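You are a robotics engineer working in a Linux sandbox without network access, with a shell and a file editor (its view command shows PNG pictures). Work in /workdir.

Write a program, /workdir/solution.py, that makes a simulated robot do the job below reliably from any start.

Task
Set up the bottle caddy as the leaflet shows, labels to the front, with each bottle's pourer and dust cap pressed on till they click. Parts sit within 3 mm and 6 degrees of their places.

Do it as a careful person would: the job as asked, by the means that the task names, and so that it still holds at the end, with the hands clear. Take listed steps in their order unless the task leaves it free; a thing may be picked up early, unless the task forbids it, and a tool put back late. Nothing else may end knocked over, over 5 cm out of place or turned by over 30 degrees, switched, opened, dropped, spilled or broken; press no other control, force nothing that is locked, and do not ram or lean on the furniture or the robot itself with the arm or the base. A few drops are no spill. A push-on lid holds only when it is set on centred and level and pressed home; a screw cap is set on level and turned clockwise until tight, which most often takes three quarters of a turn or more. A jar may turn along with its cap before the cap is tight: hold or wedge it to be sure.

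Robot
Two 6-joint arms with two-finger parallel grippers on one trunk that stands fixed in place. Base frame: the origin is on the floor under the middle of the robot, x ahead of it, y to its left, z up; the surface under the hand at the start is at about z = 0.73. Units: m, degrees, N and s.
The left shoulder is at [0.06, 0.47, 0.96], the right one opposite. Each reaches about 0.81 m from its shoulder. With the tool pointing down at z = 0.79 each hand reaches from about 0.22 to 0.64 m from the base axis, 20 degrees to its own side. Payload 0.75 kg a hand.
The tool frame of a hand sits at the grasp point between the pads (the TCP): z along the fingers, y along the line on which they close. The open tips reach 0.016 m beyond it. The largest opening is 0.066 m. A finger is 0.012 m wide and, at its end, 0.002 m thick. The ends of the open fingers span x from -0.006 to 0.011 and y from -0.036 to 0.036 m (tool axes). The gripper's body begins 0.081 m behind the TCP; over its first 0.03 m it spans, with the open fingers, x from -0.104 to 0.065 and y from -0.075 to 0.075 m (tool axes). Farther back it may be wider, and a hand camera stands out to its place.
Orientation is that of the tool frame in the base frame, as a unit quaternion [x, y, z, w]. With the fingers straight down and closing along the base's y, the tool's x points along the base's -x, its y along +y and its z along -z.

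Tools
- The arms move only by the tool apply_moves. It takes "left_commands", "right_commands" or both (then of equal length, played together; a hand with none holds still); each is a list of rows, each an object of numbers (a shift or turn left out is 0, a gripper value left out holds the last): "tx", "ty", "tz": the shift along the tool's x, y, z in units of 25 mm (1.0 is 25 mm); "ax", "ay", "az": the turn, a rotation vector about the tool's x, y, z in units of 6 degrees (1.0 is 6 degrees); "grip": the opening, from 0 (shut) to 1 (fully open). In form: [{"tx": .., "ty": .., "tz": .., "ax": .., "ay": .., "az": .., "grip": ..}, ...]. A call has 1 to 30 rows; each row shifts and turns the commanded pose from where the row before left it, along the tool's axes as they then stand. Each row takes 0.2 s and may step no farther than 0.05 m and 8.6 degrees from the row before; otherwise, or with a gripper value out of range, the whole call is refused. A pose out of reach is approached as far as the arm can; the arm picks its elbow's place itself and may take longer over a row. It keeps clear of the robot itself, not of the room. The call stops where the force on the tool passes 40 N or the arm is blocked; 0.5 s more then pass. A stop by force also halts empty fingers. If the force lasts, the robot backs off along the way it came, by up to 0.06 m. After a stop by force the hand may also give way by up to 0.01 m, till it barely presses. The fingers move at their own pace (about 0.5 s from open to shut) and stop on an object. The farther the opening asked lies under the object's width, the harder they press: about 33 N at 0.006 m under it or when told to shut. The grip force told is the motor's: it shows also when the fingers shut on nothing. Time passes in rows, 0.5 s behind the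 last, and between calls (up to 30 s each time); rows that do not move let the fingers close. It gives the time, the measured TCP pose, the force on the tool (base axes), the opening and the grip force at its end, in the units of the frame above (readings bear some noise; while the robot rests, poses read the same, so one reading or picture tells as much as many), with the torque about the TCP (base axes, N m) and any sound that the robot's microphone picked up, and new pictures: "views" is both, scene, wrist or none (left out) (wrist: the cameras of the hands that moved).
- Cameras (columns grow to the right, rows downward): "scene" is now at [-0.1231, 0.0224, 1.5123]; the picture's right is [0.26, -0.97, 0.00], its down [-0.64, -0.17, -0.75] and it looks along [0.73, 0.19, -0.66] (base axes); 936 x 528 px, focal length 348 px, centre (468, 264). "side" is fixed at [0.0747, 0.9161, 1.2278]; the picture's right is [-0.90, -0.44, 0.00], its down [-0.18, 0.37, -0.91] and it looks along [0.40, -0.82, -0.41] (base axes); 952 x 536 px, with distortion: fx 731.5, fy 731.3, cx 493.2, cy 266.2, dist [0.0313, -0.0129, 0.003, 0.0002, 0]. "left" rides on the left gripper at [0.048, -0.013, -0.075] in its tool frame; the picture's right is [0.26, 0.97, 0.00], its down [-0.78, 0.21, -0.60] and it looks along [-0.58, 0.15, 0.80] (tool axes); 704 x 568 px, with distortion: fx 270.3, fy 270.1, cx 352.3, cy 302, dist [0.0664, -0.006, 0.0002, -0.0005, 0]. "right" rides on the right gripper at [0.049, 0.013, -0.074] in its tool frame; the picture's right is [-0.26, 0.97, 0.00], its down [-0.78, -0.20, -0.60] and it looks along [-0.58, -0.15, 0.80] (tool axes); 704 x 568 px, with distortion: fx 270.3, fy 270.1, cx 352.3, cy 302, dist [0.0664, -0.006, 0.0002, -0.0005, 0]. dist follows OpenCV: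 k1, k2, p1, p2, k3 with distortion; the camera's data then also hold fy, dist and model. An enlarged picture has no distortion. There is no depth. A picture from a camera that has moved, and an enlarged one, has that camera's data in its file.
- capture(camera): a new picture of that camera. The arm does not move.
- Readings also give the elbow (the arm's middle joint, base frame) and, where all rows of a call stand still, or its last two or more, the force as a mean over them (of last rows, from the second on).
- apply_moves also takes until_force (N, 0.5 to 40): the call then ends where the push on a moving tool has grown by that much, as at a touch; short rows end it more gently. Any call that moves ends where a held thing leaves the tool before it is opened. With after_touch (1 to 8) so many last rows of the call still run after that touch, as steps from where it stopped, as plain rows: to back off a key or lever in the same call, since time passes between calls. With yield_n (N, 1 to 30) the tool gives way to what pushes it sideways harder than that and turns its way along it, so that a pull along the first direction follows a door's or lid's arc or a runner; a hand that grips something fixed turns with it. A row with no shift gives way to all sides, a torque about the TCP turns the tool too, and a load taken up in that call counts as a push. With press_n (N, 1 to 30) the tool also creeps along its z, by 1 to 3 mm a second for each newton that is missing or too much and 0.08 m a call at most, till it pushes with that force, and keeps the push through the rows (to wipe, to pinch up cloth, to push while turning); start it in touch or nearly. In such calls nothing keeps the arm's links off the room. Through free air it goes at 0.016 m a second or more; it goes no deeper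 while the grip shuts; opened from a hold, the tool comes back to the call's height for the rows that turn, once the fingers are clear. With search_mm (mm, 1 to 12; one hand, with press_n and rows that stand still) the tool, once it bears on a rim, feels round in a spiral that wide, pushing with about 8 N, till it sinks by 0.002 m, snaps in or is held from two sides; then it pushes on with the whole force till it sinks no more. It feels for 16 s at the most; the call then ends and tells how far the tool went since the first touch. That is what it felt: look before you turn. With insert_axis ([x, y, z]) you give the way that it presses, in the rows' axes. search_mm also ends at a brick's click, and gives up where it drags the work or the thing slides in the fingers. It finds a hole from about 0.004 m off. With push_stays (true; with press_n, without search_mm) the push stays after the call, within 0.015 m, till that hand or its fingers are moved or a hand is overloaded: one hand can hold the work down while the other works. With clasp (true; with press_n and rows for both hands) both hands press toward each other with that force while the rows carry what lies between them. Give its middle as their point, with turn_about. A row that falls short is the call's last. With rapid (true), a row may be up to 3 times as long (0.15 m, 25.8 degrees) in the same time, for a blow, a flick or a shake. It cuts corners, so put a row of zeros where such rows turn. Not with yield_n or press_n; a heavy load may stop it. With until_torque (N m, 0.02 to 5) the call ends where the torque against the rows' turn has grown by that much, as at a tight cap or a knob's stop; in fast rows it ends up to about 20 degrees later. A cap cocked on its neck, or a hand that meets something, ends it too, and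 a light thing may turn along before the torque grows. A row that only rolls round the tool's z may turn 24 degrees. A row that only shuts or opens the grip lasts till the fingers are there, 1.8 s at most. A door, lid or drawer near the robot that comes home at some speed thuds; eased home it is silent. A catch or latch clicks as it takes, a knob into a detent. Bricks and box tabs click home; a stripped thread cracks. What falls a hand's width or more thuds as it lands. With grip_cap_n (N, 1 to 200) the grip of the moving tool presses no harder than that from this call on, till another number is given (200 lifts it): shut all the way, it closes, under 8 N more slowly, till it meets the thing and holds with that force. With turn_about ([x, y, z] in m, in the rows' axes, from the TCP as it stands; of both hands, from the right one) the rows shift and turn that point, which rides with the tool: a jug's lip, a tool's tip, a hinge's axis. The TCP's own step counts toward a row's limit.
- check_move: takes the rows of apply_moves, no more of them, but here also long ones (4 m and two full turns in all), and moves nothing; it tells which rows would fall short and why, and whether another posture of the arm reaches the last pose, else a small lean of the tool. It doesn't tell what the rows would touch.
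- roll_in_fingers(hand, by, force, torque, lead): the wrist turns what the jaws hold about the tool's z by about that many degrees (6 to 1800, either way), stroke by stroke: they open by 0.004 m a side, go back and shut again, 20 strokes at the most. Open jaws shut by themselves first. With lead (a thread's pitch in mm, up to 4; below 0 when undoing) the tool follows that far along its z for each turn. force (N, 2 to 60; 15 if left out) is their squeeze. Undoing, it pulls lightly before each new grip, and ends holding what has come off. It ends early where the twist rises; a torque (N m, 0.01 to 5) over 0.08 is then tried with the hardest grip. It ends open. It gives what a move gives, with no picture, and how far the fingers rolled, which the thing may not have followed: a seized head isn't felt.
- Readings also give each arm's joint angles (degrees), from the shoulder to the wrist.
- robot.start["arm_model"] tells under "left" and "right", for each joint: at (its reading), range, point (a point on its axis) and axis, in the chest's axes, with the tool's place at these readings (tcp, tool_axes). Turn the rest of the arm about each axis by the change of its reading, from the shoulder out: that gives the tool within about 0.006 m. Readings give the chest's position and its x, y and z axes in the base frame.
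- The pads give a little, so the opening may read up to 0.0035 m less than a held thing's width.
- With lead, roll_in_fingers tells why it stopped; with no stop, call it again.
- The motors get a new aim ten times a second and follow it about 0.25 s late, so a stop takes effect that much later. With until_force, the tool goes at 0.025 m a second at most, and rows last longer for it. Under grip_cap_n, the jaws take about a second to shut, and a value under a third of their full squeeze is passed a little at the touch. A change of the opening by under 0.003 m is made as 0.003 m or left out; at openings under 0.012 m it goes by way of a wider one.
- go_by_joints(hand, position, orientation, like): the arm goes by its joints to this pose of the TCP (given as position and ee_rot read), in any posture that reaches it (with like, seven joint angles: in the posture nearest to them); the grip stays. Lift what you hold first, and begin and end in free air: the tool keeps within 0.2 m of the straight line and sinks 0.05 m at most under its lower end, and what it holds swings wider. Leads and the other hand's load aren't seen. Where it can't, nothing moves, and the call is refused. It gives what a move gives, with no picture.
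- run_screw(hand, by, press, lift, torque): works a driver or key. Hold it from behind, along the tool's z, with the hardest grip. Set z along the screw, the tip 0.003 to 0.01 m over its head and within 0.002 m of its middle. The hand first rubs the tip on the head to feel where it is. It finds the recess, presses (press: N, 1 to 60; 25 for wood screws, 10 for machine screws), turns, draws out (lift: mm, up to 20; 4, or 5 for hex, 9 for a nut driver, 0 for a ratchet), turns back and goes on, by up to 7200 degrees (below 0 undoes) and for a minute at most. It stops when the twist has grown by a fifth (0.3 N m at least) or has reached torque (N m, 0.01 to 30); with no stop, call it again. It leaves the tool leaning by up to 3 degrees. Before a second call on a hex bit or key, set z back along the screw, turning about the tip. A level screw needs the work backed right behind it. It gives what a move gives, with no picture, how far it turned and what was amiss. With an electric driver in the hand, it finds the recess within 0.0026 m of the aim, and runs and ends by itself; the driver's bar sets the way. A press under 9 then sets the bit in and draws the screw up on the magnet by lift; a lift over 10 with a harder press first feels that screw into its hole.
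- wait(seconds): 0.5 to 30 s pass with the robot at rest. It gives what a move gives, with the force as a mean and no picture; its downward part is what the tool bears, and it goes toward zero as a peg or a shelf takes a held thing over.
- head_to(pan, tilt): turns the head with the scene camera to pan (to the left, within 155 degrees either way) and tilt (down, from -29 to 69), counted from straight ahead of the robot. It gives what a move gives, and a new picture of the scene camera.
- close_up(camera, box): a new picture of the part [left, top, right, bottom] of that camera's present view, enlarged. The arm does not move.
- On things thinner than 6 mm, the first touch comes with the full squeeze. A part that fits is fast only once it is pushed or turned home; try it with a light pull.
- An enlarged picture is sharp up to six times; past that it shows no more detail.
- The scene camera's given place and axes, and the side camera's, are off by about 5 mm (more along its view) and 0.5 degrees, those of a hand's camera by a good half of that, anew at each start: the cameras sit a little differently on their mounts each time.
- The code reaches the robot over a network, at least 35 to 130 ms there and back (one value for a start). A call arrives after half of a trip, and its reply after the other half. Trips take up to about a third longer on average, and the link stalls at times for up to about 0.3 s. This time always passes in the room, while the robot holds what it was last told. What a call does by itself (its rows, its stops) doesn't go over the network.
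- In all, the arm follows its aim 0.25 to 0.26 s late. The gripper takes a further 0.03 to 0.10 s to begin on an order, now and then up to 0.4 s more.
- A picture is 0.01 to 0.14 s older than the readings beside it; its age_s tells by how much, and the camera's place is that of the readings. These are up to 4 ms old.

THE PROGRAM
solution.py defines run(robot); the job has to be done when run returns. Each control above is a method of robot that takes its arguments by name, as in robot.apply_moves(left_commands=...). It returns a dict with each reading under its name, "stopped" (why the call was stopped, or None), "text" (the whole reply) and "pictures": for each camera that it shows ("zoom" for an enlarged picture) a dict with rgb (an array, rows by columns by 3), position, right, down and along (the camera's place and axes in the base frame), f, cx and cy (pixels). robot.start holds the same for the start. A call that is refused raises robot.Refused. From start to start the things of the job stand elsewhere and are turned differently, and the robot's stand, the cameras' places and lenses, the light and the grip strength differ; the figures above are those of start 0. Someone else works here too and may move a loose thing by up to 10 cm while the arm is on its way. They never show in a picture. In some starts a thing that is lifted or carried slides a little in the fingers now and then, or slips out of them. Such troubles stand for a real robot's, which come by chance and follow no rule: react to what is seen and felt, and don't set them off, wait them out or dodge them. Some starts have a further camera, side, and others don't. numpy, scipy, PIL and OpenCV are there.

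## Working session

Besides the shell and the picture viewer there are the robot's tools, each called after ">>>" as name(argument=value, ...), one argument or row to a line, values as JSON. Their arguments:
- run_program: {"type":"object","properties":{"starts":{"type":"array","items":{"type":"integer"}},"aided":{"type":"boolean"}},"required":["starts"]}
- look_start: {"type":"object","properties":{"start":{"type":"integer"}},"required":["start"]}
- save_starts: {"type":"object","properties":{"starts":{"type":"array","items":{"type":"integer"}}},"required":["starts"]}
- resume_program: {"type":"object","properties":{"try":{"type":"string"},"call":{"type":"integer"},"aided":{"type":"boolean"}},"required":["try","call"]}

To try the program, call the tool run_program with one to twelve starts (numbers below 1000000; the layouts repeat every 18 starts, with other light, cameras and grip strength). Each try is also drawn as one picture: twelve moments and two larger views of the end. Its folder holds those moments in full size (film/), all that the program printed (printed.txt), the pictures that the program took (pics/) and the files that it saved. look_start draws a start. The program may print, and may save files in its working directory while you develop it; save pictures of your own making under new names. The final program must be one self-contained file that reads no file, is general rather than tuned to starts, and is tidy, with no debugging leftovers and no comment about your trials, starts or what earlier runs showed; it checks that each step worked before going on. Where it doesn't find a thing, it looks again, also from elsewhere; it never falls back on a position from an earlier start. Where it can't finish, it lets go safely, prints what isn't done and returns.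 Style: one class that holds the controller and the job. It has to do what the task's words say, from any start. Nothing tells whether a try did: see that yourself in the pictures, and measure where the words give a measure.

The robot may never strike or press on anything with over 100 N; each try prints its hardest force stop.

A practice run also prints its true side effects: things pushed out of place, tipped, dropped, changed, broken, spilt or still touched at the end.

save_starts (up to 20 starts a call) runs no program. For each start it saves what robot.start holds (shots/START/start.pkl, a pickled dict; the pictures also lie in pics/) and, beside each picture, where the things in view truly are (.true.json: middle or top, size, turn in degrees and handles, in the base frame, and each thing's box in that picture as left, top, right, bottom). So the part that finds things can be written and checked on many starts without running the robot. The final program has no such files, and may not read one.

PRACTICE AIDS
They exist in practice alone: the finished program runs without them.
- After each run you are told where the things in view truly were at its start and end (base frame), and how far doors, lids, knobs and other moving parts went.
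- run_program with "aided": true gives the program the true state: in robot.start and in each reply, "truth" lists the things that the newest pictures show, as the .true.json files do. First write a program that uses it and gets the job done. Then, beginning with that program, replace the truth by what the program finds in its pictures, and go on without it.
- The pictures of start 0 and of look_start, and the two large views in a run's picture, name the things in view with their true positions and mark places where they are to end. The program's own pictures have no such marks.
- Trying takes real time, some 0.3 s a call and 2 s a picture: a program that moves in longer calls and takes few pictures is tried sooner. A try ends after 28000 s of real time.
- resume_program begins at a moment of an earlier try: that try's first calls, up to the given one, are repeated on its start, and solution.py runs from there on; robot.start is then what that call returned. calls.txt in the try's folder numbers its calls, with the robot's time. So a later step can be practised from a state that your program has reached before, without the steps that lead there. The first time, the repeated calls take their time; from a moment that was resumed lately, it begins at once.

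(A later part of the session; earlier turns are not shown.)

```bash
cd /workdir && cat src/h_job1.py
```

```text
# ---------------------------------------------------------------- the job

PARK = (-36, -29, 124, 0, 86, 0)
CALIBRATION_POSTURES = [(14, 28, 87, 68, 82, -20), (19, 5, 122, 80, 34, -3), (51, 43, 49, 28, 80, 66),
                        (51, 41, 72, -76, 55, 80), (64, 18, 102, -60, 31, 95), (64, 0, 117, -86, 29, 10),
                        (67, 50, 50, -66, 102, 10), (42, 39, 65, -46, 89, -7), (60, 49, 49, -57, 80, -116),
                        (47, 40, 68, -61, 63, -140), (32, 17, 78, -2, 33, -116), (48, -12, 134, -44, 30, -53),
                        (28, 28, 66, 0, 60, 153), (38, 37, 49, 0, 70, 150), (42, 26, 72, 0, 82, 0),
                        (5, 21, 80, 0, 54, -150), (3, 30, 62, 0, 70, 90)]
SURVEY_ZONES = [grid((0.25, 0.72), sides, (0.73, 0.82)) for sides in ((0.08, 0.56), (-0.24, 0.3), (-0.48, 0.0))]
# Where things may be as long as they haven't been found: all over the table, and higher at its back.
UNEXPLORED = [solid(grid((200, 800), (-900, 900), (730, 865))),
              solid(grid((620, 900), (-1200, 1200), [730]), grid((740, 900), (-1200, 1200), [1000]))]
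# A joint rests off its aim by a sag, and trails it by a friction; each is a constant plus a share of its torque.
SAG = np.array([[0, -0.04, 0.2, 0, 0.07, 0], [0, 0.2, 0, 0.75, 0.6, 0]]) * DEG
FRICTION = np.array([[0.15, 0.45, 0.33, 0.15, 0.18, 0.16], [0, 0.085, 0, 0, 0, 0]]) * DEG
# Small errors of place are left to the joints that move most finely.
NIMBLENESS = np.array([0.12, 0.08, 0.15, 1, 1, 0.1])
TOWER = [solid(rings((14.5, 128), (14.5, 143), (7.5, 189)))]
# A part sits firm in the fingers or has slid: the doubt in mm, about the pads, about its axis, and a handicap on the match.
HOLDS = [(0.5, 0.3, 0.7, 0), (1.5, 0.8, 0.7, -0.04), (4, 9, 1.5, -0.17)]
# The merits of a fit from which on a thing counts as being where it was, and from which on a search for it ends.
STILL_THERE, PLAINLY_THERE = 0.8, 1.3
MOST_SETBACKS, MOST_ROUNDS = 8, 70


class Setback(Exception):
    """A step didn't go as it should."""


def make_thing(name, shape, base=None, seat=(0, 0, 0), colour=None):
    """A thing of the job; a part belongs at the seat (mm) on its base. Its pose is None while it is held or not found."""
    return Record(name=name, shape=shape, base=base, seat=frame(np.array(seat) * MM), colour=colour, pose=None,
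                  last_pose=None, spot=None, before=None, unread=False, missed=False, fell=False,
                  seated=False, was_seated=False, clicked=False, setbacks=0)


class CaddyJob:
    """Drives the robot and keeps track of where the things are."""

    def __init__(self, robot):
        self.robot, self.reply, self.heard = robot, robot.start, ""
        self.errors = {"left": np.zeros(15), "right": np.zeros(15), "scene": np.zeros(6)}
        self.cameras = {name: make_view(robot.start["pictures"][name], name, robot.start) for name in self.errors}
        self.arms = {hand: Record(held=None, load=0.0, astray=False) for hand in SIDES}
        for hand in SIDES:
            self.start_afresh(hand)
        self.leaflet, self.caddy, self.holder = (make_thing(shape.kind, shape)
                                                 for shape in (leaflet_shape(), caddy_shape(), holder_shape()))
        bottles, pourers, caps = [], [], []
        for name, colour in (("green", GREEN), ("red", RED), ("yellow", YELLOW)):
            bottles.append(make_thing(f"{name} bottle", bottle_shape(colour), self.caddy, SQUARE_POCKETS[colour], colour))
            pourers.append(make_thing(f"{name} pourer", pourer_shape(colour), bottles[-1], (0, 0, 108), colour))
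            caps.append(make_thing(f"{name} cap", cap_shape(colour), pourers[-1], (0, 0, 57), colour))
        measures = [make_thing(f"{name} measure", measure_shape(radius, height), self.caddy, seat)
                    for name, (seat, radius, height) in ROUND_POCKETS.items()]
        self.steps = [bottles, pourers, caps, measures]
        self.parts = [*bottles, *pourers, *measures, *caps]
        self.things = [self.leaflet, self.caddy, self.holder, *self.parts]
        self.plain_bottle, self.clues, self.span = bottle_shape(), [], [0.0, 0.0]

    def call(self, control, **arguments):
        try:
            reply = getattr(self.robot, control)(**arguments)
        except self.robot.Refused as refusal:
            raise Setback(f"{control} was refused: {refusal}") from refusal
        self.reply = {**self.reply, "stopped": None, **reply}
        self.heard += str(reply.get("heard") or "")
        return reply

    # ------------------------------------------------------------ moving

    def joints(self, hand):
        return true_joints(hand, read_pose(self.reply, hand), self.errors[hand])

    def tool(self, hand):
        return tool_pose(hand, self.joints(hand))

    def gap(self, hand):
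        return self.reply[f"{hand}_finger_gap"]

    def command_for(self, hand, q):
        """The pose to command so that the joints, for all their sag, come to these angles."""
        sag = SAG[0] + SAG[1] * weight_torques(hand, q, 0) + weight_torques(hand, q, self.arms[hand].load, 0) / STIFFNESS
        return reading_at(hand, q - sag, self.errors[hand])

    def start_afresh(self, hand):
        """Guesses the arm's command from where it stands, as is needed after a stop."""
        arm = self.arms[hand]
        arm.target = arm.trimmed = arm.aim = self.joints(hand)
        arm.command, arm.trim, arm.trend, arm.astray = self.command_for(hand, arm.aim), np.zeros(6), np.zeros(6), True

    def rows_to(self, hand, pose):
        arm = self.arms[hand]
        start, step = arm.command, difference(pose, arm.command)
        count = 1 + int(max(np.linalg.norm(step[:3]) / 0.048, np.linalg.norm(step[3:]) / (8.4 * DEG)))
        rows = []
        for share in np.arange(1, count + 1) / count:
            pose = nudged(start, share * step)
            row = difference(inverse(arm.command) @ pose, np.eye(4)) / np.repeat([25 * MM, 6 * DEG], 3)
            rows.append(dict(zip(("tx", "ty", "tz", "ax", "ay", "az"), map(float, row))))
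            arm.command = pose
        return rows

    def drive(self, hand, aims, rest=1):
        """Commands these joint angles one after the other."""
        rows = [row for q in aims for row in self.rows_to(hand, self.command_for(hand, q))]
        self.arms[hand].aim = aims[-1]
        rows += [{}] * rest
        for first in range(0, len(rows), 30):
            if self.call("apply_moves", **{f"{hand}_commands": rows[first:first + 30]})["stopped"]:
                self.start_afresh(hand)
                raise Setback(f"the {hand} arm stopped: {self.reply['stopped']}")

    def follow(self, hand, path, rest=1):
        """Takes the joints along a path, aiming ahead by what their friction holds them back."""
        arm, aims = self.arms[hand], []
        for q in path:
            arm.trend = np.clip(arm.trend + (q + arm.trim - arm.trimmed) / (0.15 * DEG), -1, 1)
            arm.target, arm.trimmed = q, q + arm.trim
            aims.append(arm.trimmed + arm.trend * (FRICTION[0] + FRICTION[1] * abs(weight_torques(hand, q, arm.load))))
        self.drive(hand, aims, rest)

    def route(self, hand, goal, obstacles):
        """A way to a posture: low with a part, which might fall; else, and while something is missing, high over all."""
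        arm = self.arms[hand]
        low = arm.held and not any(map(self.lost, self.things))
        return find_route(hand, arm.target, goal, self.gap(hand), arm.held, obstacles, 0 if low else 0.99)

    def travel(self, hand, goal, obstacles):
        """Goes to a posture around the obstacles."""
        arm, route = self.arms[hand], self.route(hand, goal, obstacles)
        if route is None:
            raise Setback(f"the {hand} arm has no clear way")
        arm.trim = np.zeros(6)
        self.follow(hand, paced(hand, route, 0.02 if arm.held else 0.035), rest=2)

    def slide(self, hand, pose, stride=6 * MM):
        """Goes to a pose near by in a straight line."""
        start = tool_pose(hand, self.arms[hand].target)
        step = difference(pose, start)
        shares = np.linspace(0, 1, 2 + int(np.linalg.norm(step * np.repeat([1, 0.2], 3)) / stride))[1:]
        self.follow(hand, joints_for(hand, np.array([nudged(start, share * step) for share in shares])))

    def correction(self, hand, point, miss, care_for_height):
        """The change of the joints that moves a point, which rides with the tool, by miss."""
        pose, points, axes = linkage(hand, self.joints(hand))
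        slope = np.cross(axes, carry(pose, point) - points).T * NIMBLENESS
        slack = np.diag([1, 1, 1 / care_for_height ** 2]) * 0.015 ** 2
        return NIMBLENESS * (slope.T @ np.linalg.solve(slope @ slope.T + slack, np.clip(miss, -4 * MM, 4 * MM)))

    def settle(self, hand, pose, point, tolerance=0.5 * MM, stride=6 * MM, tries=10):
        """Slides to the pose and trims the aim until a point that rides with the tool is straight over or under its place.

        Returns how much too high the point is."""
        for _ in range(tries):
            self.slide(hand, pose, stride)
            miss = carry(pose, point) - carry(self.tool(hand), point)
            if np.linalg.norm(miss[:2]) < tolerance:
                break
            self.arms[hand].trim += 0.7 * self.correction(hand, point, miss * (1, 1, 0), 0.2)
        return -miss[2]

    def descend(self, hand, pose, point, tolerance, stride=6 * MM):
        """Comes down to the pose in two stages, the second allowing for the height by which the first was missed.

        Returns the pose as it had to be aimed."""
        excess = self.settle(hand, shifted(pose, 8 * MM * EZ), point, 2 * tolerance, stride)
        aim = shifted(pose, -np.clip(excess, -5 * MM, 6 * MM) * EZ)
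        self.settle(hand, aim, point, tolerance, stride)
        return aim

    def grip(self, hand, gap):
        row = {"grip": float(np.clip(gap / WIDEST, 0, 1))}
        if self.call("apply_moves", **{f"{hand}_commands": [row, row]})["stopped"]:
            self.start_afresh(hand)

    def swing(self, hand, q):
        """Lets the robot find its own way to a posture high over the table. After that its command is known."""
        pose = self.command_for(hand, q)
        self.call("go_by_joints", hand=hand, position=pose[:3, 3].tolist(),
                  orientation=Rotation.from_matrix(pose[:3, :3]).as_quat().tolist(),
                  like=np.insert(posture(hand, q / DEG) / DEG, 2, 0).tolist())
        self.start_afresh(hand)
        if not self.reply["stopped"]:
            self.arms[hand].command, self.arms[hand].astray = pose, False

    def park(self, hand, obstacles):
        """Takes the arm out of the way and out of the scene camera's view; a held bottle stays upright."""
        arm, goal = self.arms[hand], posture(hand, PARK)
        if upright_bottle(hand, arm.target, arm.held):
            goal = levelled(hand, np.array([goal] * 3), arm.held.pose[:3, 2])[0][1]
        if abs(arm.target - goal).max() > 5 * DEG:
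            self.travel(hand, goal, obstacles)
        if arm.astray:
            self.swing(hand, goal)

    # ------------------------------------------------------------ what stands where

    def solids_of(self, *things):
        """The solids of these things, as far as their places are known; held ones included."""
        result = []
        for thing in itertools.filterfalse(self.lost, things):
            hand = self.holding(thing)
            result += placed(thing.shape.solids, self.tool(hand) @ self.arms[hand].held.pose if hand else thing.pose)
        return result

    def solids(self, *but):
        return self.solids_of(*(thing for thing in self.things if not any(thing is other for other in but)))

    def obstacles(self, *but):
        """What the arms keep clear of. A missing thing counts as being where it was last seen,
        and to either side of the job's things the table counts as taken by other things."""
        standing = [thing for thing in self.things if thing.last_pose is not None and not any(thing is other for other in but)]
        result = FIXTURES + [part for thing in standing for part in placed(thing.shape.solids, thing.last_pose)]
        for side, edge in zip((-1, 1), np.array(self.span) / MM):
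            foot, top, far = (edge + side * distance for distance in (70, 160, 1200))
            result += [solid(grid((200, 900), (foot, far), [730]), grid((200, 900), (top, far), [850])),
                       solid(grid((620, 900), (top, far), [730]), grid((740, 900), (top, far), [1000]))]
        return result

    def seat(self, thing):
        if thing.base.pose is None:
            raise Setback(f"the {thing.base.name} isn't found")
        return thing.base.pose @ thing.seat

    def note(self, thing, pose):
        """Notes where a thing was seen (None: not where it was); what is seated on it goes with it."""
        thing.pose, thing.seated = pose, False
        if pose is not None:
            thing.last_pose, thing.spot = pose, np.r_[pose[:2, 3], TABLE]
            self.span = [min(self.span[0], pose[1, 3]), max(self.span[1], pose[1, 3])]
            if thing.base and thing.base.pose is not None:
                off = inverse(self.seat(thing)) @ pose
                alignment = off.diagonal()[:3].min() if thing.shape.turns else off[2, 2]
                thing.seated = np.linalg.norm(off[:3, 3]) < 4.5 * MM and alignment > np.cos(10 * DEG)
        for part in self.parts:
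            if part.base is thing:
                self.note(part, part.pose if not part.seated else None if pose is None else self.seat(part))

    # ------------------------------------------------------------ seeing

    def aimed(self, view):
        """Puts the view's camera where it truly was, and notes what of the robot may stand in its way."""
        view.pose, view.white = camera_pose(view, self.errors[view.camera]), self.cameras[view.camera].white
        view.screens = []
        for hand in SIDES:
            pose, points, _ = linkage(hand, true_joints(hand, view.readings[hand], self.errors[hand]))
            view.screens += placed(hand_solids(view.gaps[hand]), pose)
            if hand != view.camera:
                knots = [*points[1:4], pose[:3, 3] - 0.14 * pose[:3, 2]]
                view.screens += [solid(*(knot / MM + grid(*[(-32, 32)] * 3) for knot in pair))
                                 for pair in itertools.pairwise(knots)] + placed([solid(*sections(HAND_CAMERA))], pose)
        return view

    def look(self, camera, points=None):
        """A new picture, enlarged around the points if there are any."""
        if points is not None:
            lens = self.cameras[camera]
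            lens.readings = {hand: read_pose(self.reply, hand) for hand in SIDES}
            lens.pose, size = camera_pose(lens, self.errors[camera]), np.array(lens.rgb.shape[1::-1])
            shares = np.clip(project(lens, points) / size, 0, 1)
            half = max(np.ptp(shares, axis=0).max() / 2, 1 / 12)
< truncated lines 266-512 >
...    """Takes a part with a grip that leads on to one of the goals. Returns where to bring it next."""
        shape, legs = thing.shape, list(transfers(thing.shape, thing.pose, goals, self.obstacles(thing)))
        if not legs:
            raise Setback(f"no grip brings the {thing.name} to its place")
        leg, planned = legs[min(skip, len(legs) - 1)], squared(shape, thing.pose)
        hand, arm, grasp = leg.hand, self.arms[leg.hand], leg.grasp
        self.grip(hand, grasp.opening)
        self.travel(hand, joints_for(hand, shifted(planned @ leg.grip, grasp.up)), self.obstacles())
        self.confirm(hand, thing, self.close_looks([hand, "scene"], (shape, thing.pose)), 3)
        take, change = squared(shape, thing.pose) @ leg.grip, difference(squared(shape, thing.pose), planned)
        if np.linalg.norm(change[:3]) > 8 * MM or np.linalg.norm(change[3:]) > 15 * DEG:
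            raise Setback(f"the {thing.name} needs another grip")
        self.descend(hand, take, grasp.pads, 0.7 * MM)
        self.grip(hand, 0)
        if abs(self.gap(hand) + 1.3 * MM - grasp.width) > 3.5 * MM:
            self.note(thing, None if thing.fell else thing.pose)
            raise Setback(f"the fingers missed the {thing.name}")
        seat = inverse(self.tool(hand)) @ squared(shape, thing.pose)
        seat = shifted(seat, -carry(seat, grasp.point)[1] * EY)
        arm.held = Record(thing=thing, shape=shape, grasp=grasp, pose=seat, taken=seat)
        arm.load = 2.0 if shape.kind == "bottle" else 0.0
        self.note(thing, None)
        thing.last_pose = None
        thing.clicked = thing.was_seated = thing.fell = False
        self.slide(hand, shifted(take, grasp.up), 4 * MM)
        self.check_grip(hand)
        return leg.stop

    def bring(self, hand, stops):
        """Carries the held part to hover over one of the stops. Returns that stop and the tool's pose for it."""
        arm = self.arms[hand]
        for stop, tool in ways_down(hand, arm.held, stops, arm.target, self.obstacles()):
            goal = joints_for(hand, shifted(tool, arm.held.grasp.up))
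            if self.route(hand, goal, self.obstacles()) is not None:
                self.travel(hand, goal, self.obstacles())
                return stop, tool
        raise Setback(f"the {arm.held.thing.name} can't be brought there as it is held")

    def line_up(self, hand, stops=None):
        """Hovers with the held part over its seat, or over one of the stops, as both are seen to be from there."""
        held = self.arms[hand].held
        thing, base = held.thing, held.thing.base
        for _ in range(4):
            stop, tool = self.bring(hand, stops or [self.seat(thing)])
            planned = tool @ held.pose
            subjects = [(held.shape, self.tool(hand) @ held.pose)] + ([] if stops else [(base.shape, base.pose)])
            views = self.close_looks([hand, "scene"], *subjects)
            self.check_hold(hand, views)
            if not stops:
                self.confirm(hand, base, views, 1.5)
                planned = self.seat(thing) @ inverse(stop) @ planned
            change = difference(planned @ inverse(held.pose), tool)
            if np.linalg.norm(change[:3]) < 5 * MM and np.linalg.norm(change[3:]) < 4 * DEG:
                return planned
        raise Setback(f"the {thing.name} doesn't keep still in the fingers")

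    def height(self, hand, pose):
        """How far the held part is above this pose."""
        self.check_grip(hand)
        return (self.tool(hand) @ self.arms[hand].held.pose)[2, 3] - pose[2, 3]

    def land(self, hand, pose, aim, height):
        """Lowers the held part until it is within this height of the pose, or bears on something; aim is the tool's pose there."""
        for beyond in np.arange(0, 8, 2.5) * MM:
            self.slide(hand, shifted(aim, -beyond * EZ), 2.5 * MM)
            if self.height(hand, pose) < height:
                return

    def wiggle(self, hand, pose, height):
        """Circles with a part that has caught on something, and twists a square one, until it sinks under this height.

        Tells whether it did."""
        arm, held = self.arms[hand], self.arms[hand].held
        tool, trim = tool_pose(hand, arm.target), arm.trim.copy()
        for count, offset in enumerate(rings((1.5, 0), (2.5, 0), (3.5, 0), count=7) * MM):
            if self.height(hand, pose) < height:
                return True
            twist = about(EZ, held.shape.turns * np.sin(count * np.pi / 2) * (2 + count / 4) * DEG)
            twisted = joints_for(hand, tool @ held.pose @ frame(axes=twist) @ inverse(held.pose))
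            arm.trim = trim + twisted - arm.target + self.correction(hand, held.pose[:3, 3], offset, 1)
            self.follow(hand, [arm.target])
        arm.trim = trim
        return False

    def enter(self, hand, pose):
        """Lowers the held part into its seat, feeling around where it catches on the rim."""
        held = self.arms[hand].held
        tip, entry = held.pose[:3, 3], held.shape.entry
        above = (entry + 4 * MM) * EZ
        for offset in np.vstack([np.zeros(3), 2 * MM * spokes(3, held.thing.setbacks / 2)]):
            aim = self.descend(hand, shifted(pose @ inverse(held.pose), above + offset), tip, 0.5 * MM)
            for depth in np.arange(3, 16, 3) * MM:
                self.settle(hand, shifted(aim, -depth * EZ), tip, 0.3 * MM, 2.5 * MM, tries=1)
            if self.wiggle(hand, pose, entry - 7 * MM):
                break
        else:
            raise Setback(f"the {held.thing.name} doesn't enter its seat")
        loose = 0 if held.thing.base is self.caddy else 4 * MM
        self.land(hand, pose, shifted(aim, -above), loose + 1 * MM)
        if not self.wiggle(hand, pose, loose + 3.5 * MM):
            raise Setback(f"the {held.thing.name} sticks above its seat")

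    def ease_off(self, hand):
        """Takes the aim back to where the arm stands, so that it no longer presses on anything."""
        arm, q = self.arms[hand], self.joints(hand)
        arm.target, arm.trimmed, arm.trim, arm.trend = q, q, np.zeros(6), np.zeros(6)
        self.drive(hand, np.linspace(arm.aim, q, 4)[1:])

    def press(self, hand, point):
        """Pushes straight down, harder and harder, until there is a click. Tells whether there was one."""
        q, start, trim = self.joints(hand), carry(self.tool(hand), point), np.zeros(6)
        for force in np.arange(12, 39, 2.0):
            if "snap" in self.heard:
                break
            try:
                self.drive(hand, [q + trim + weight_torques(hand, q, force, 0) / STIFFNESS])
            except Setback:
                break
            miss = start - carry(self.tool(hand), point)
            if miss[2] > 8 * MM or np.linalg.norm(miss[:2]) > 6 * MM or np.linalg.norm(self.reply[f"{hand}_force"]) > 37:
                break
            trim += 0.7 * self.correction(hand, point, miss * (1, 1, 0), 1)
        return "snap" in self.heard

    def let_go(self, hand):
        """Opens the fingers and rises clear of the part."""
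        arm = self.arms[hand]
        grasp, arm.load = arm.held.grasp, 0.0
        self.ease_off(hand)
        tool, arm.held = self.tool(hand), None
        self.grip(hand, grasp.opening)
        self.slide(hand, shifted(tool, grasp.up))

    def set_down(self, hand, stops):
        """Leaves the held part on the table."""
        held = self.arms[hand].held
        pose = self.line_up(hand, stops)
        aim = self.descend(hand, shifted(pose @ inverse(held.pose), 5 * MM * EZ), held.grasp.pads, 1.2 * MM)
        self.land(hand, pose, shifted(aim, -5 * MM * EZ), -1.5 * MM)
        self.note(held.thing, pose)
        self.let_go(hand)
        self.confirm(hand, held.thing, self.close_looks([hand, "scene"], (held.shape, pose)), 3)

    def insert(self, hand):
        """Puts the held part on its seat; a pourer or a cap is pressed on in the same grip."""
        thing, pose = self.arms[hand].held.thing, self.line_up(hand)
        self.heard = ""
        self.enter(hand, pose)
        clicked = thing.base is not self.caddy and self.press(hand, self.arms[hand].held.grasp.pads)
        self.note(thing, self.seat(thing))
        self.let_go(hand)
        thing.clicked, thing.was_seated = clicked and "pop" not in self.heard, True
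        self.inspect(hand, thing)

    def inspect(self, hand, thing):
        """Looks whether a part is on its seat."""
        views = self.close_looks([hand, "scene"], (thing.shape, thing.pose), (thing.base.shape, thing.base.pose))
        self.confirm(hand, thing.base, views, 1.5)
        self.confirm(hand, thing, views, 1.5)

    def press_home(self, thing):
        """Presses a pourer or cap that sits loosely on its seat with the fingertips: on the collar, or on the top."""
        grasp, seat = thing.shape.grasps[0], self.seat(thing)
        gap, top = (14 * MM, 35 * MM) if thing.shape.kind == "pourer" else (0, 24 * MM)
        tilts = np.arange(-54, 55, 6)[:, None] * DEG
        axes, tips = tool_axes(HEADINGS, tilts), (16 * EZ + (2.5 + 5 * np.sign(tilts)) * EX) * MM
        tools = frame(carry(seat, top * EZ) - np.einsum("thij,tj->thi", axes, tips), axes)
        costs = np.array([tool_costs(hand, grasp, tools, self.obstacles(thing)) for hand in SIDES])
        if not np.isfinite(costs.min()):
            raise Setback(f"no hand gets at the {thing.name} to press it")
        side, tilt, heading = np.unravel_index(costs.argmin(), costs.shape)
        hand, tool = list(SIDES)[side], tools[tilt, heading]
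        self.grip(hand, grasp.opening)
        self.travel(hand, joints_for(hand, shifted(tool, grasp.up)), self.obstacles())
        self.inspect(hand, thing)
        tool = shifted(tool, thing.pose[:3, 3] - seat[:3, 3])
        aim = self.descend(hand, shifted(tool, 5 * MM * EZ), tips[tilt], 0.6 * MM)
        self.grip(hand, gap)
        self.heard = ""
        self.slide(hand, shifted(aim, -7 * MM * EZ), 2 * MM)
        thing.clicked = self.press(hand, tips[tilt])
        self.ease_off(hand)
        self.slide(hand, shifted(tool, 6 * MM * EZ))
        self.grip(hand, grasp.opening)
        self.slide(hand, shifted(tool, grasp.up))
        self.inspect(hand, thing)
        if not thing.clicked:
            raise Setback(f"the {thing.name} didn't click")

    def back_off(self):
        """After a setback: frees empty fingers, and lifts the hands straight out of whatever they are close to."""
        for hand, arm in self.arms.items():
            with contextlib.suppress(Setback):
                self.check_grip(hand)
            with contextlib.suppress(Setback):
                if not arm.held and self.reply[f"{hand}_grasp_force"] > 3:
                    self.grip(hand, self.gap(hand) + 16 * MM)
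                if abs(arm.target - posture(hand, PARK)).max() > 5 * DEG:
                    self.slide(hand, tool_pose(hand, raised(hand, arm.target, self.tool(hand)[2, 3] + 45 * MM, 0)))

    # ------------------------------------------------------------ the steps

    def move(self, thing, goals=None, skip=0):
        """Brings a part one leg nearer to its seat, or to one of the goals."""
        seat = self.seat(thing)
        stop = seat if self.holding(thing) else self.pick(thing, goals or [seat], skip)
        hand = self.holding(thing)
        arm = self.arms[hand]
        if not ways_down(hand, arm.held, [stop], arm.target, self.obstacles()) or stop is seat and goals:
            self.put_aside(hand)
        elif stop is seat:
            self.insert(hand)
        else:
            self.set_down(hand, [stop])

    def put_aside(self, hand):
        """Leaves the held part on any free spot of the table."""
        self.set_down(hand, [stop for stop, _ in relay_stops(self.arms[hand].held.shape, True, self.obstacles())])

    def done(self, thing):
        return thing.seated and (thing.base is self.caddy or thing.clicked)

    def shut_in(self):
        """The parts that can be taken now, but no longer once the bottles stand in the caddy with all that goes on them."""
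        towers = [part for bottle in self.steps[0] for part in placed(TOWER + bottle.shape.solids, self.seat(bottle))]
        return [thing for step in self.steps[1:] for thing in step if thing.pose is not None and not thing.seated
                and grasp_costs(thing.shape, thing.pose, self.obstacles(thing, *self.steps[0]) + towers).min()
                > grasp_costs(thing.shape, thing.pose, self.obstacles(thing)).min() + RELAY_COST]

    def advance(self, thing):
        """Does the next thing that a part needs."""
        for hand, arm in self.arms.items():
            if arm.held and (arm.held.thing is not thing or thing.setbacks % 3 == 2):
                return self.put_aside(hand)
        if thing.shape.kind == "bottle" and not thing.setbacks:
            for other in self.shut_in():
                return self.move(other, [frame(spot) for spot in free_spots(self.obstacles())])
        if thing.unread:
            return self.move(thing, [frame(spot, about(EZ, -55 * DEG)) for spot in free_spots(self.obstacles())])
        return self.press_home(thing) if thing.seated else self.move(thing, skip=3 * (thing.setbacks // 2))

    def next_part(self):
        """The part to see to next: of the first step that isn't complete, and one that hasn't been given up."""
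        for step in self.steps:
            due = [thing for thing in step if not self.done(thing)]
            if due:
                def rank(thing):
                    return thing.setbacks // 2, self.seat(thing)[1, 3] * (1 if thing.base is self.caddy else -1)

                return min((thing for thing in due if thing.setbacks < MOST_SETBACKS and thing.base.pose is not None),
                           key=rank, default=None)
        return None

    def work(self):
        self.search(self.calibrate(), self.things)
        thing = self.caddy
        for _ in range(MOST_ROUNDS):
            try:
                self.survey(thing)
                thing = self.next_part()
                if not thing:
                    return
                if self.lost(thing):
                    thing.setbacks += 2
                    raise Setback(f"the {thing.name} isn't found")
                self.advance(thing)
            except Setback as setback:
                print(f"Trying again: {setback}.")
                thing.setbacks += 1
                self.back_off()

    def run(self):
        try:
            self.work()
        except Setback as setback:
            print(f"Giving up: {setback}.")
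        for hand, arm in self.arms.items():
            with contextlib.suppress(Setback):
                if arm.held:
                    self.put_aside(hand)
                self.park(hand, self.obstacles())
        undone = [thing.name for step in self.steps for thing in step if not self.done(thing)]
        print(f"Not done: {', '.join(undone)}." if undone else "The caddy is set up.")


def run(robot):
    CaddyJob(robot).run()
```

```bash
cd /workdir && sed -n 262,515p src/h_job1.py
```

```text
            lens.readings = {hand: read_pose(self.reply, hand) for hand in SIDES}
            lens.pose, size = camera_pose(lens, self.errors[camera]), np.array(lens.rgb.shape[1::-1])
            shares = np.clip(project(lens, points) / size, 0, 1)
            half = max(np.ptp(shares, axis=0).max() / 2, 1 / 12)
            if half < 0.42:
                middle = np.clip((shares.min(0) + shares.max(0)) / 2, half, 1 - half)
                box = np.r_[(middle - half) * size, (middle + half) * size].astype(int).tolist()
                picture = self.call("close_up", camera=camera, box=box)["pictures"]["zoom"]
                return self.aimed(make_view(picture, camera, self.reply))
        return self.aimed(make_view(self.call("capture", camera=camera)["pictures"][camera], camera, self.reply))

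    def close_looks(self, cameras, *subjects):
        """Enlarged pictures of the subjects, each a shape and its pose."""
        corners = np.vstack([carry(pose, shape.corners) for shape, pose in subjects])
        points = (corners[:, None] + 12 * MM * np.vstack([np.eye(3), -np.eye(3)])).reshape(-1, 3)
        return [self.look(camera, points) for camera in cameras]

    def calibrate(self):
        """Looks at the table from many postures, learns from it how arms and cameras are off, and returns the views."""
        for hand in SIDES:
            self.swing(hand, posture(hand, PARK))
        self.cameras["scene"] = make_view(self.call("head_to", pan=0, tilt=50)["pictures"]["scene"], "scene", self.reply)
        views = [self.look("scene", zone) for zone in SURVEY_ZONES]
        for hand in SIDES:
            for angles in CALIBRATION_POSTURES:
                self.travel(hand, posture(hand, angles), FIXTURES + UNEXPLORED)
                views.append(self.look(hand))
            self.park(hand, FIXTURES + UNEXPLORED)
        self.errors, _, agreeing = adjust_bundle(views)
        if min(agreeing["left"], agreeing["right"]) < 6 or not agreeing["scene"]:
            raise Setback("the cameras' views don't agree")
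        views, table = list(map(self.aimed, views)), grid(np.linspace(0.25, 0.6, 15), np.linspace(-0.35, 0.35, 29), [TABLE])
        for camera, lens in self.cameras.items():
            lens.white = np.median(np.vstack([sample(view.rgb, project(view, table)[None])[0][in_sight(view, table, [])]
                                              for view in views if view.camera == camera]), axis=0) / WOOD
        self.level(list(map(self.aimed, views)))
        for hand, arm in self.arms.items():
            arm.target = arm.trimmed = self.joints(hand)
        return list(map(self.aimed, views))

    def level(self, views):
        """The views fix all heights but for a common offset; this takes that from the caddy, which stands on the table."""
        shape = self.caddy.shape
        fits = [fit(views, shape, pose, resting_doubt(shape, pose, 6, 5), [])
                for poses in guesses(shape, colour_maps(views, []), self.floors(self.caddy)) for pose in poses]
        best = max(filter(None, fits), key=lambda found: found.match, default=None)
        if not best:
            raise Setback("the caddy isn't found")
        for error in (self.errors["scene"], *(self.errors[hand][SHIFT] for hand in SIDES)):
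            error[2] -= best.pose[2, 3] - TABLE

    def floors(self, thing):
        """The heights at which a thing may have been put down, each with the cells where it may."""
        if not thing.base:
            return [(0, True)]
        holder, caddy = (distance_to(self.solids_of(under), AREA + 5 * MM * EZ) < 0 for under in (self.holder, self.caddy))
        return [(8 * MM, holder), (0, ~holder & ~caddy & (AREA[..., 0] < 0.8))][thing.shape.kind != "pourer":]

    def model(self, thing):
        """The shape by which a thing is searched for."""
        return self.plain_bottle if thing.shape.kind == "bottle" else thing.shape

    def identify(self, thing, views, poses):
        """The best fit of the thing from these poses, with its colour: a bottle's is its label's, None if that isn't seen."""
        screens, colour = self.solids(), thing.colour
        found = best_fit(views, self.model(thing), poses, 6, screens, least=0.85)
        if found and thing.shape.kind == "bottle":
            colour, found.pose = read_label(views, found.pose, screens)
        if found and colour == thing.colour:
            found = best_fit(views, thing.shape, look_alikes(thing.shape, found.pose), 2, screens)
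        return Record(**vars(found), colour=colour) if found and found.merit > 1 else None

    def find(self, thing, views):
        """Searches the views for a thing: on the seat where it was left, and wherever its colours are. Gives all finds."""
        model, screens, finds = self.model(thing), self.solids(), []
        if thing.was_seated and thing.base.pose is not None:
            found = best_fit(views, thing.shape, [self.seat(thing)], 1.5, screens)
            if found:
                return [Record(**vars(found), colour=thing.colour)]
        explained = self.solids(self.holder, self.caddy) if model.kind in ("pourer", "cap") else screens
        for poses in guesses(model, colour_maps(views, explained), self.floors(thing)):
            known = any(np.linalg.norm(carry(poses[0] - other.pose, model.middle)[:2]) < 35 * MM for other in finds)
            if not known and best_fit(views, model, poses, 6, screens, least=0.75):
                finds += filter(None, [self.identify(thing, views + self.close_looks(["scene"], (model, poses[0])), poses)])
            if any(found.colour == thing.colour and (model.kind == "bottle" or found.merit > PLAINLY_THERE) for found in finds):
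                break
        return finds

    def find_fallen(self, thing, zones):
        """Searches for a part in any stance, from several sides: where something has turned up, and where it was last."""
        model, screens, parts, finds = self.model(thing), self.solids(), self.solids_of(*self.parts), []
        changes = [(view, changed(view, earlier, thing.before.solids + parts)) for view, earlier in zip(zones, thing.before.zones)]
        for spot in changed_spots(model, changes, parts) + [thing.spot]:
            views = [self.look("scene", spot + (40 * MM + model.middle[2]) * grid((-1, 1), (-1, 1), (0, 1.5)))]
            for side in spokes(3, thing.setbacks / 2):
                views += self.look_from(spot + 30 * MM * EZ, unit(side + 1.2 * EZ), 0.23)
            pose = fallen_pose(model, spot, views, changes, self.solids_of(self.caddy, self.holder), screens)
            finds += filter(None, [pose is not None and self.identify(thing, views, [pose])])
            if any(found.colour in (thing.colour, None) and found.merit > PLAINLY_THERE - 0.15 for found in finds):
                break
        return finds

    def adopt(self, thing, finds):
        """Takes the best find for the thing: one with its colour, else with that of a bottle that was only guessed,
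        else a bottle whose label isn't seen."""
        order = [None, *(other.colour for other in self.things if other.unread and other.pose is not None), thing.colour]
        best = max((found for found in finds if found.colour in order),
                   key=lambda found: (order.index(found.colour), found.match), default=None)
        if best:
            self.sighted(thing, best.pose, best.colour)

    def sighted(self, thing, pose, colour):
        """Notes a thing with the colour it shows. If that is another bottle's, the two were taken for each other."""
        owner = thing if colour in (thing.colour, None) else next(other for other in self.steps[0] if other.colour == colour)
        if owner is not thing:
            for trait in ("pose", "last_pose", "spot", "before", "fell"):
                vars(thing)[trait], vars(owner)[trait] = vars(owner)[trait], vars(thing)[trait]
            thing.unread = True
            self.note(thing, thing.pose)
        owner.unread = colour != owner.colour
        self.note(owner, pose)

    def check_label(self, thing, views):
        """Reads a bottle's label anew. Tells whether it is as it was thought to be, as far as the views show."""
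        colour, labelled = read_label(views, thing.pose, self.solids(thing))
        sides = thing.pose @ frame(axes=about(EZ, HEADINGS[::6]))
        side = (sides[:, :3, 1] @ labelled[:3, 1]).argmax() if colour or thing.unread else 0
        if colour or thing.unread:
            self.sighted(thing, sides[side], colour)
        return side == 0 and colour in (thing.colour, None)

    def look_from(self, point, toward, distance):
        """Has a free hand take a picture of the point from about that direction, if one can. Gives a list of views."""
        obstacles = self.obstacles() + UNEXPLORED[:1 if self.leaflet.pose is not None else 2]
        screens = [part for part in self.solids() if distance_to([part], point) > 5 * MM]
        options = [option for hand in SIDES if not self.arms[hand].held
                   for option in vantages(self.cameras[hand], point, toward, distance, screens, obstacles)]
        if not options:
            return []
        _, hand, q = max(options, key=lambda option: option[0])
        self.grip(hand, WIDEST)
        self.travel(hand, q, obstacles)
        view = self.look(hand)
        self.park(hand, obstacles)
        return [view]

    def lookouts(self, sought, needed):
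        """Where else to look: at the sides of bottles whose labels haven't been read, and down on the whole table."""
        for thing in filter(lambda thing: thing.unread, sought):
            pose = thing.pose
            for side in (-EY, EX, -EX):
                if thing.unread and pose is not None:
                    yield carry(pose, (65 * EZ + 23 * side) * MM), pose[:3, :3] @ side, 0.19
        for point in grid((0.58, 0.36), (0.35, 0.05, -0.25), [TABLE + 0.05]):
            if any(map(self.lost, needed)):
                yield point, EZ, 0.26

    def search(self, views, needed):
        """Finds the things whose places aren't known; as long as a needed one is missing, a hand looks from elsewhere."""
        sought, seen = list(filter(self.lost, self.things)), []
        for more in filter(None, itertools.chain([views], itertools.starmap(self.look_from, self.lookouts(sought, needed)))):
            seen = seen + more
            for thing in filter(lambda thing: thing.unread, sought):
                thing.pose = thing.last_pose = None
            for thing in filter(self.lost, sought):
                self.adopt(thing, self.find(thing, seen))

    def gone(self, thing, views):
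        """Whether the views show that a thing isn't where it was; with the caddy, a small shift counts."""
        shape = self.plain_bottle if thing.unread else thing.shape
        found = fit(views, shape, thing.pose, resting_doubt(shape, thing.pose, 1.5), self.solids(thing))
        if not found or found.sight < 0.5:
            return False
        shift = np.linalg.norm(carry(found.pose - thing.pose, shape.corners), axis=1).max()
        return found.merit < STILL_THERE or thing is self.caddy and shift > 2.7 * MM

    def survey(self, due):
        """Checks with the scene camera that all things still are where they were, and searches for those that aren't:
        thoroughly for the one that is due, and for those that have gone missing only now."""
        for hand in SIDES:
            self.park(hand, self.obstacles())
        zones = [self.look("scene", zone) for zone in SURVEY_ZONES]
        for thing in self.things:
            if thing.pose is not None and self.gone(thing, zones):
                self.note(thing, None)
            if thing.pose is not None and thing.unread:
                self.check_label(thing, zones + self.close_looks(["scene"], (thing.shape, thing.pose)))
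        needed = [thing for thing in filter(self.lost, self.things) if thing is due or thing is self.caddy or not thing.missed]
        if any(thing.fell for thing in needed):
            for thing in filter(lambda thing: thing.before and self.lost(thing), needed):
                thing.fell = True
                self.adopt(thing, self.find_fallen(thing, zones))
        views, self.clues = zones + self.clues, []
        self.search(views, needed)
        now = Record(zones=zones, solids=self.solids_of(*self.parts))
        for thing in self.things:
            thing.missed = self.lost(thing)
        for thing in self.parts:
            thing.fell |= thing.missed
            thing.before = thing.before if thing.fell else now

    def confirm(self, hand, thing, views, shift_mm):
        """Measures anew where a thing is that the hand has come up to, unless the hand hides it."""
        shape, screens = self.plain_bottle if thing.unread else thing.shape, self.solids(thing)
        if all(edges.share < 0.15 for edges in outlines(views, shape, thing.pose, screens)):
            return
        poses = look_alikes(thing.shape, thing.pose) if thing.base else [thing.pose]
        found = best_fit(views, shape, poses, shift_mm, screens, least=STILL_THERE, sight=0.1)
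        aside = best_fit(views, shape, poses, 9, screens)
        if aside and (not found or aside.match > found.match + 0.1):
            found = aside
        self.note(thing, found and found.pose)
        if not found:
            self.clues, thing.fell = [self.look(hand)], thing.fell or bool(thing.base) and thing.setbacks >= 2
            raise Setback(f"the {thing.name} isn't where it was")
        if shape.kind == "bottle" and not self.check_label(thing, views):
            raise Setback(f"the label of the {thing.name} isn't as it was thought to be")

    # ------------------------------------------------------------ handling parts

    def holding(self, thing):
        """The hand that holds the thing, if one does."""
        return next((hand for hand, arm in self.arms.items() if arm.held and arm.held.thing is thing), None)

    def lost(self, thing):
        return thing.pose is None and not self.holding(thing)

    def check_grip(self, hand):
        arm = self.arms[hand]
        if arm.held and self.gap(hand) < arm.held.grasp.width - 6 * MM:
            thing, arm.held, arm.load = arm.held.thing, None, 0.0
            thing.fell, thing.spot = True, np.r_[self.tool(hand)[:2, 3], TABLE]
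            raise Setback(f"the {thing.name} isn't in the fingers")

    def check_hold(self, hand, views):
        """Measures how the part sits in the fingers: as it was taken or last seen, or slid along and turned about the pads."""
        self.check_grip(hand)
        held, tool = self.arms[hand].held, self.tool(hand)
        fits = []
        for pose, (shift, pitch, roll, odds) in itertools.product(np.unique([tool @ held.taken, tool @ held.pose], axis=0), HOLDS):
            to_origin = lever(pose[:3, 3] - carry(tool, held.grasp.pads))
            doubt = spread((shift, 0.4, shift), (0.4, pitch, 0.4), tool[:3, :3]) + spread(0, (0, 0, roll), pose[:3, :3])
            found = fit(views, held.shape, pose, to_origin @ doubt @ to_origin.T, self.solids(held.thing))
            if found and abs(carry(inverse(tool) @ found.pose, held.grasp.point)[1]) < 2.5 * MM:
                plainly_turned = ramp(np.linalg.norm(difference(found.pose, pose)[3:]), 10 * DEG, 14 * DEG)
                fits.append((found.match + odds * (1 - 0.6 * plainly_turned), found.pose))
        if fits:
            held.pose = inverse(tool) @ max(fits, key=lambda entry: entry[0])[1]

    def pick(self, thing, goals, skip):
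        """Takes a part with a grip that leads on to one of the goals. Returns where to bring it next."""
        shape, legs = thing.shape, list(transfers(thing.shape, thing.pose, goals, self.obstacles(thing)))
        if not legs:
            raise Setback(f"no grip brings the {thing.name} to its place")
```

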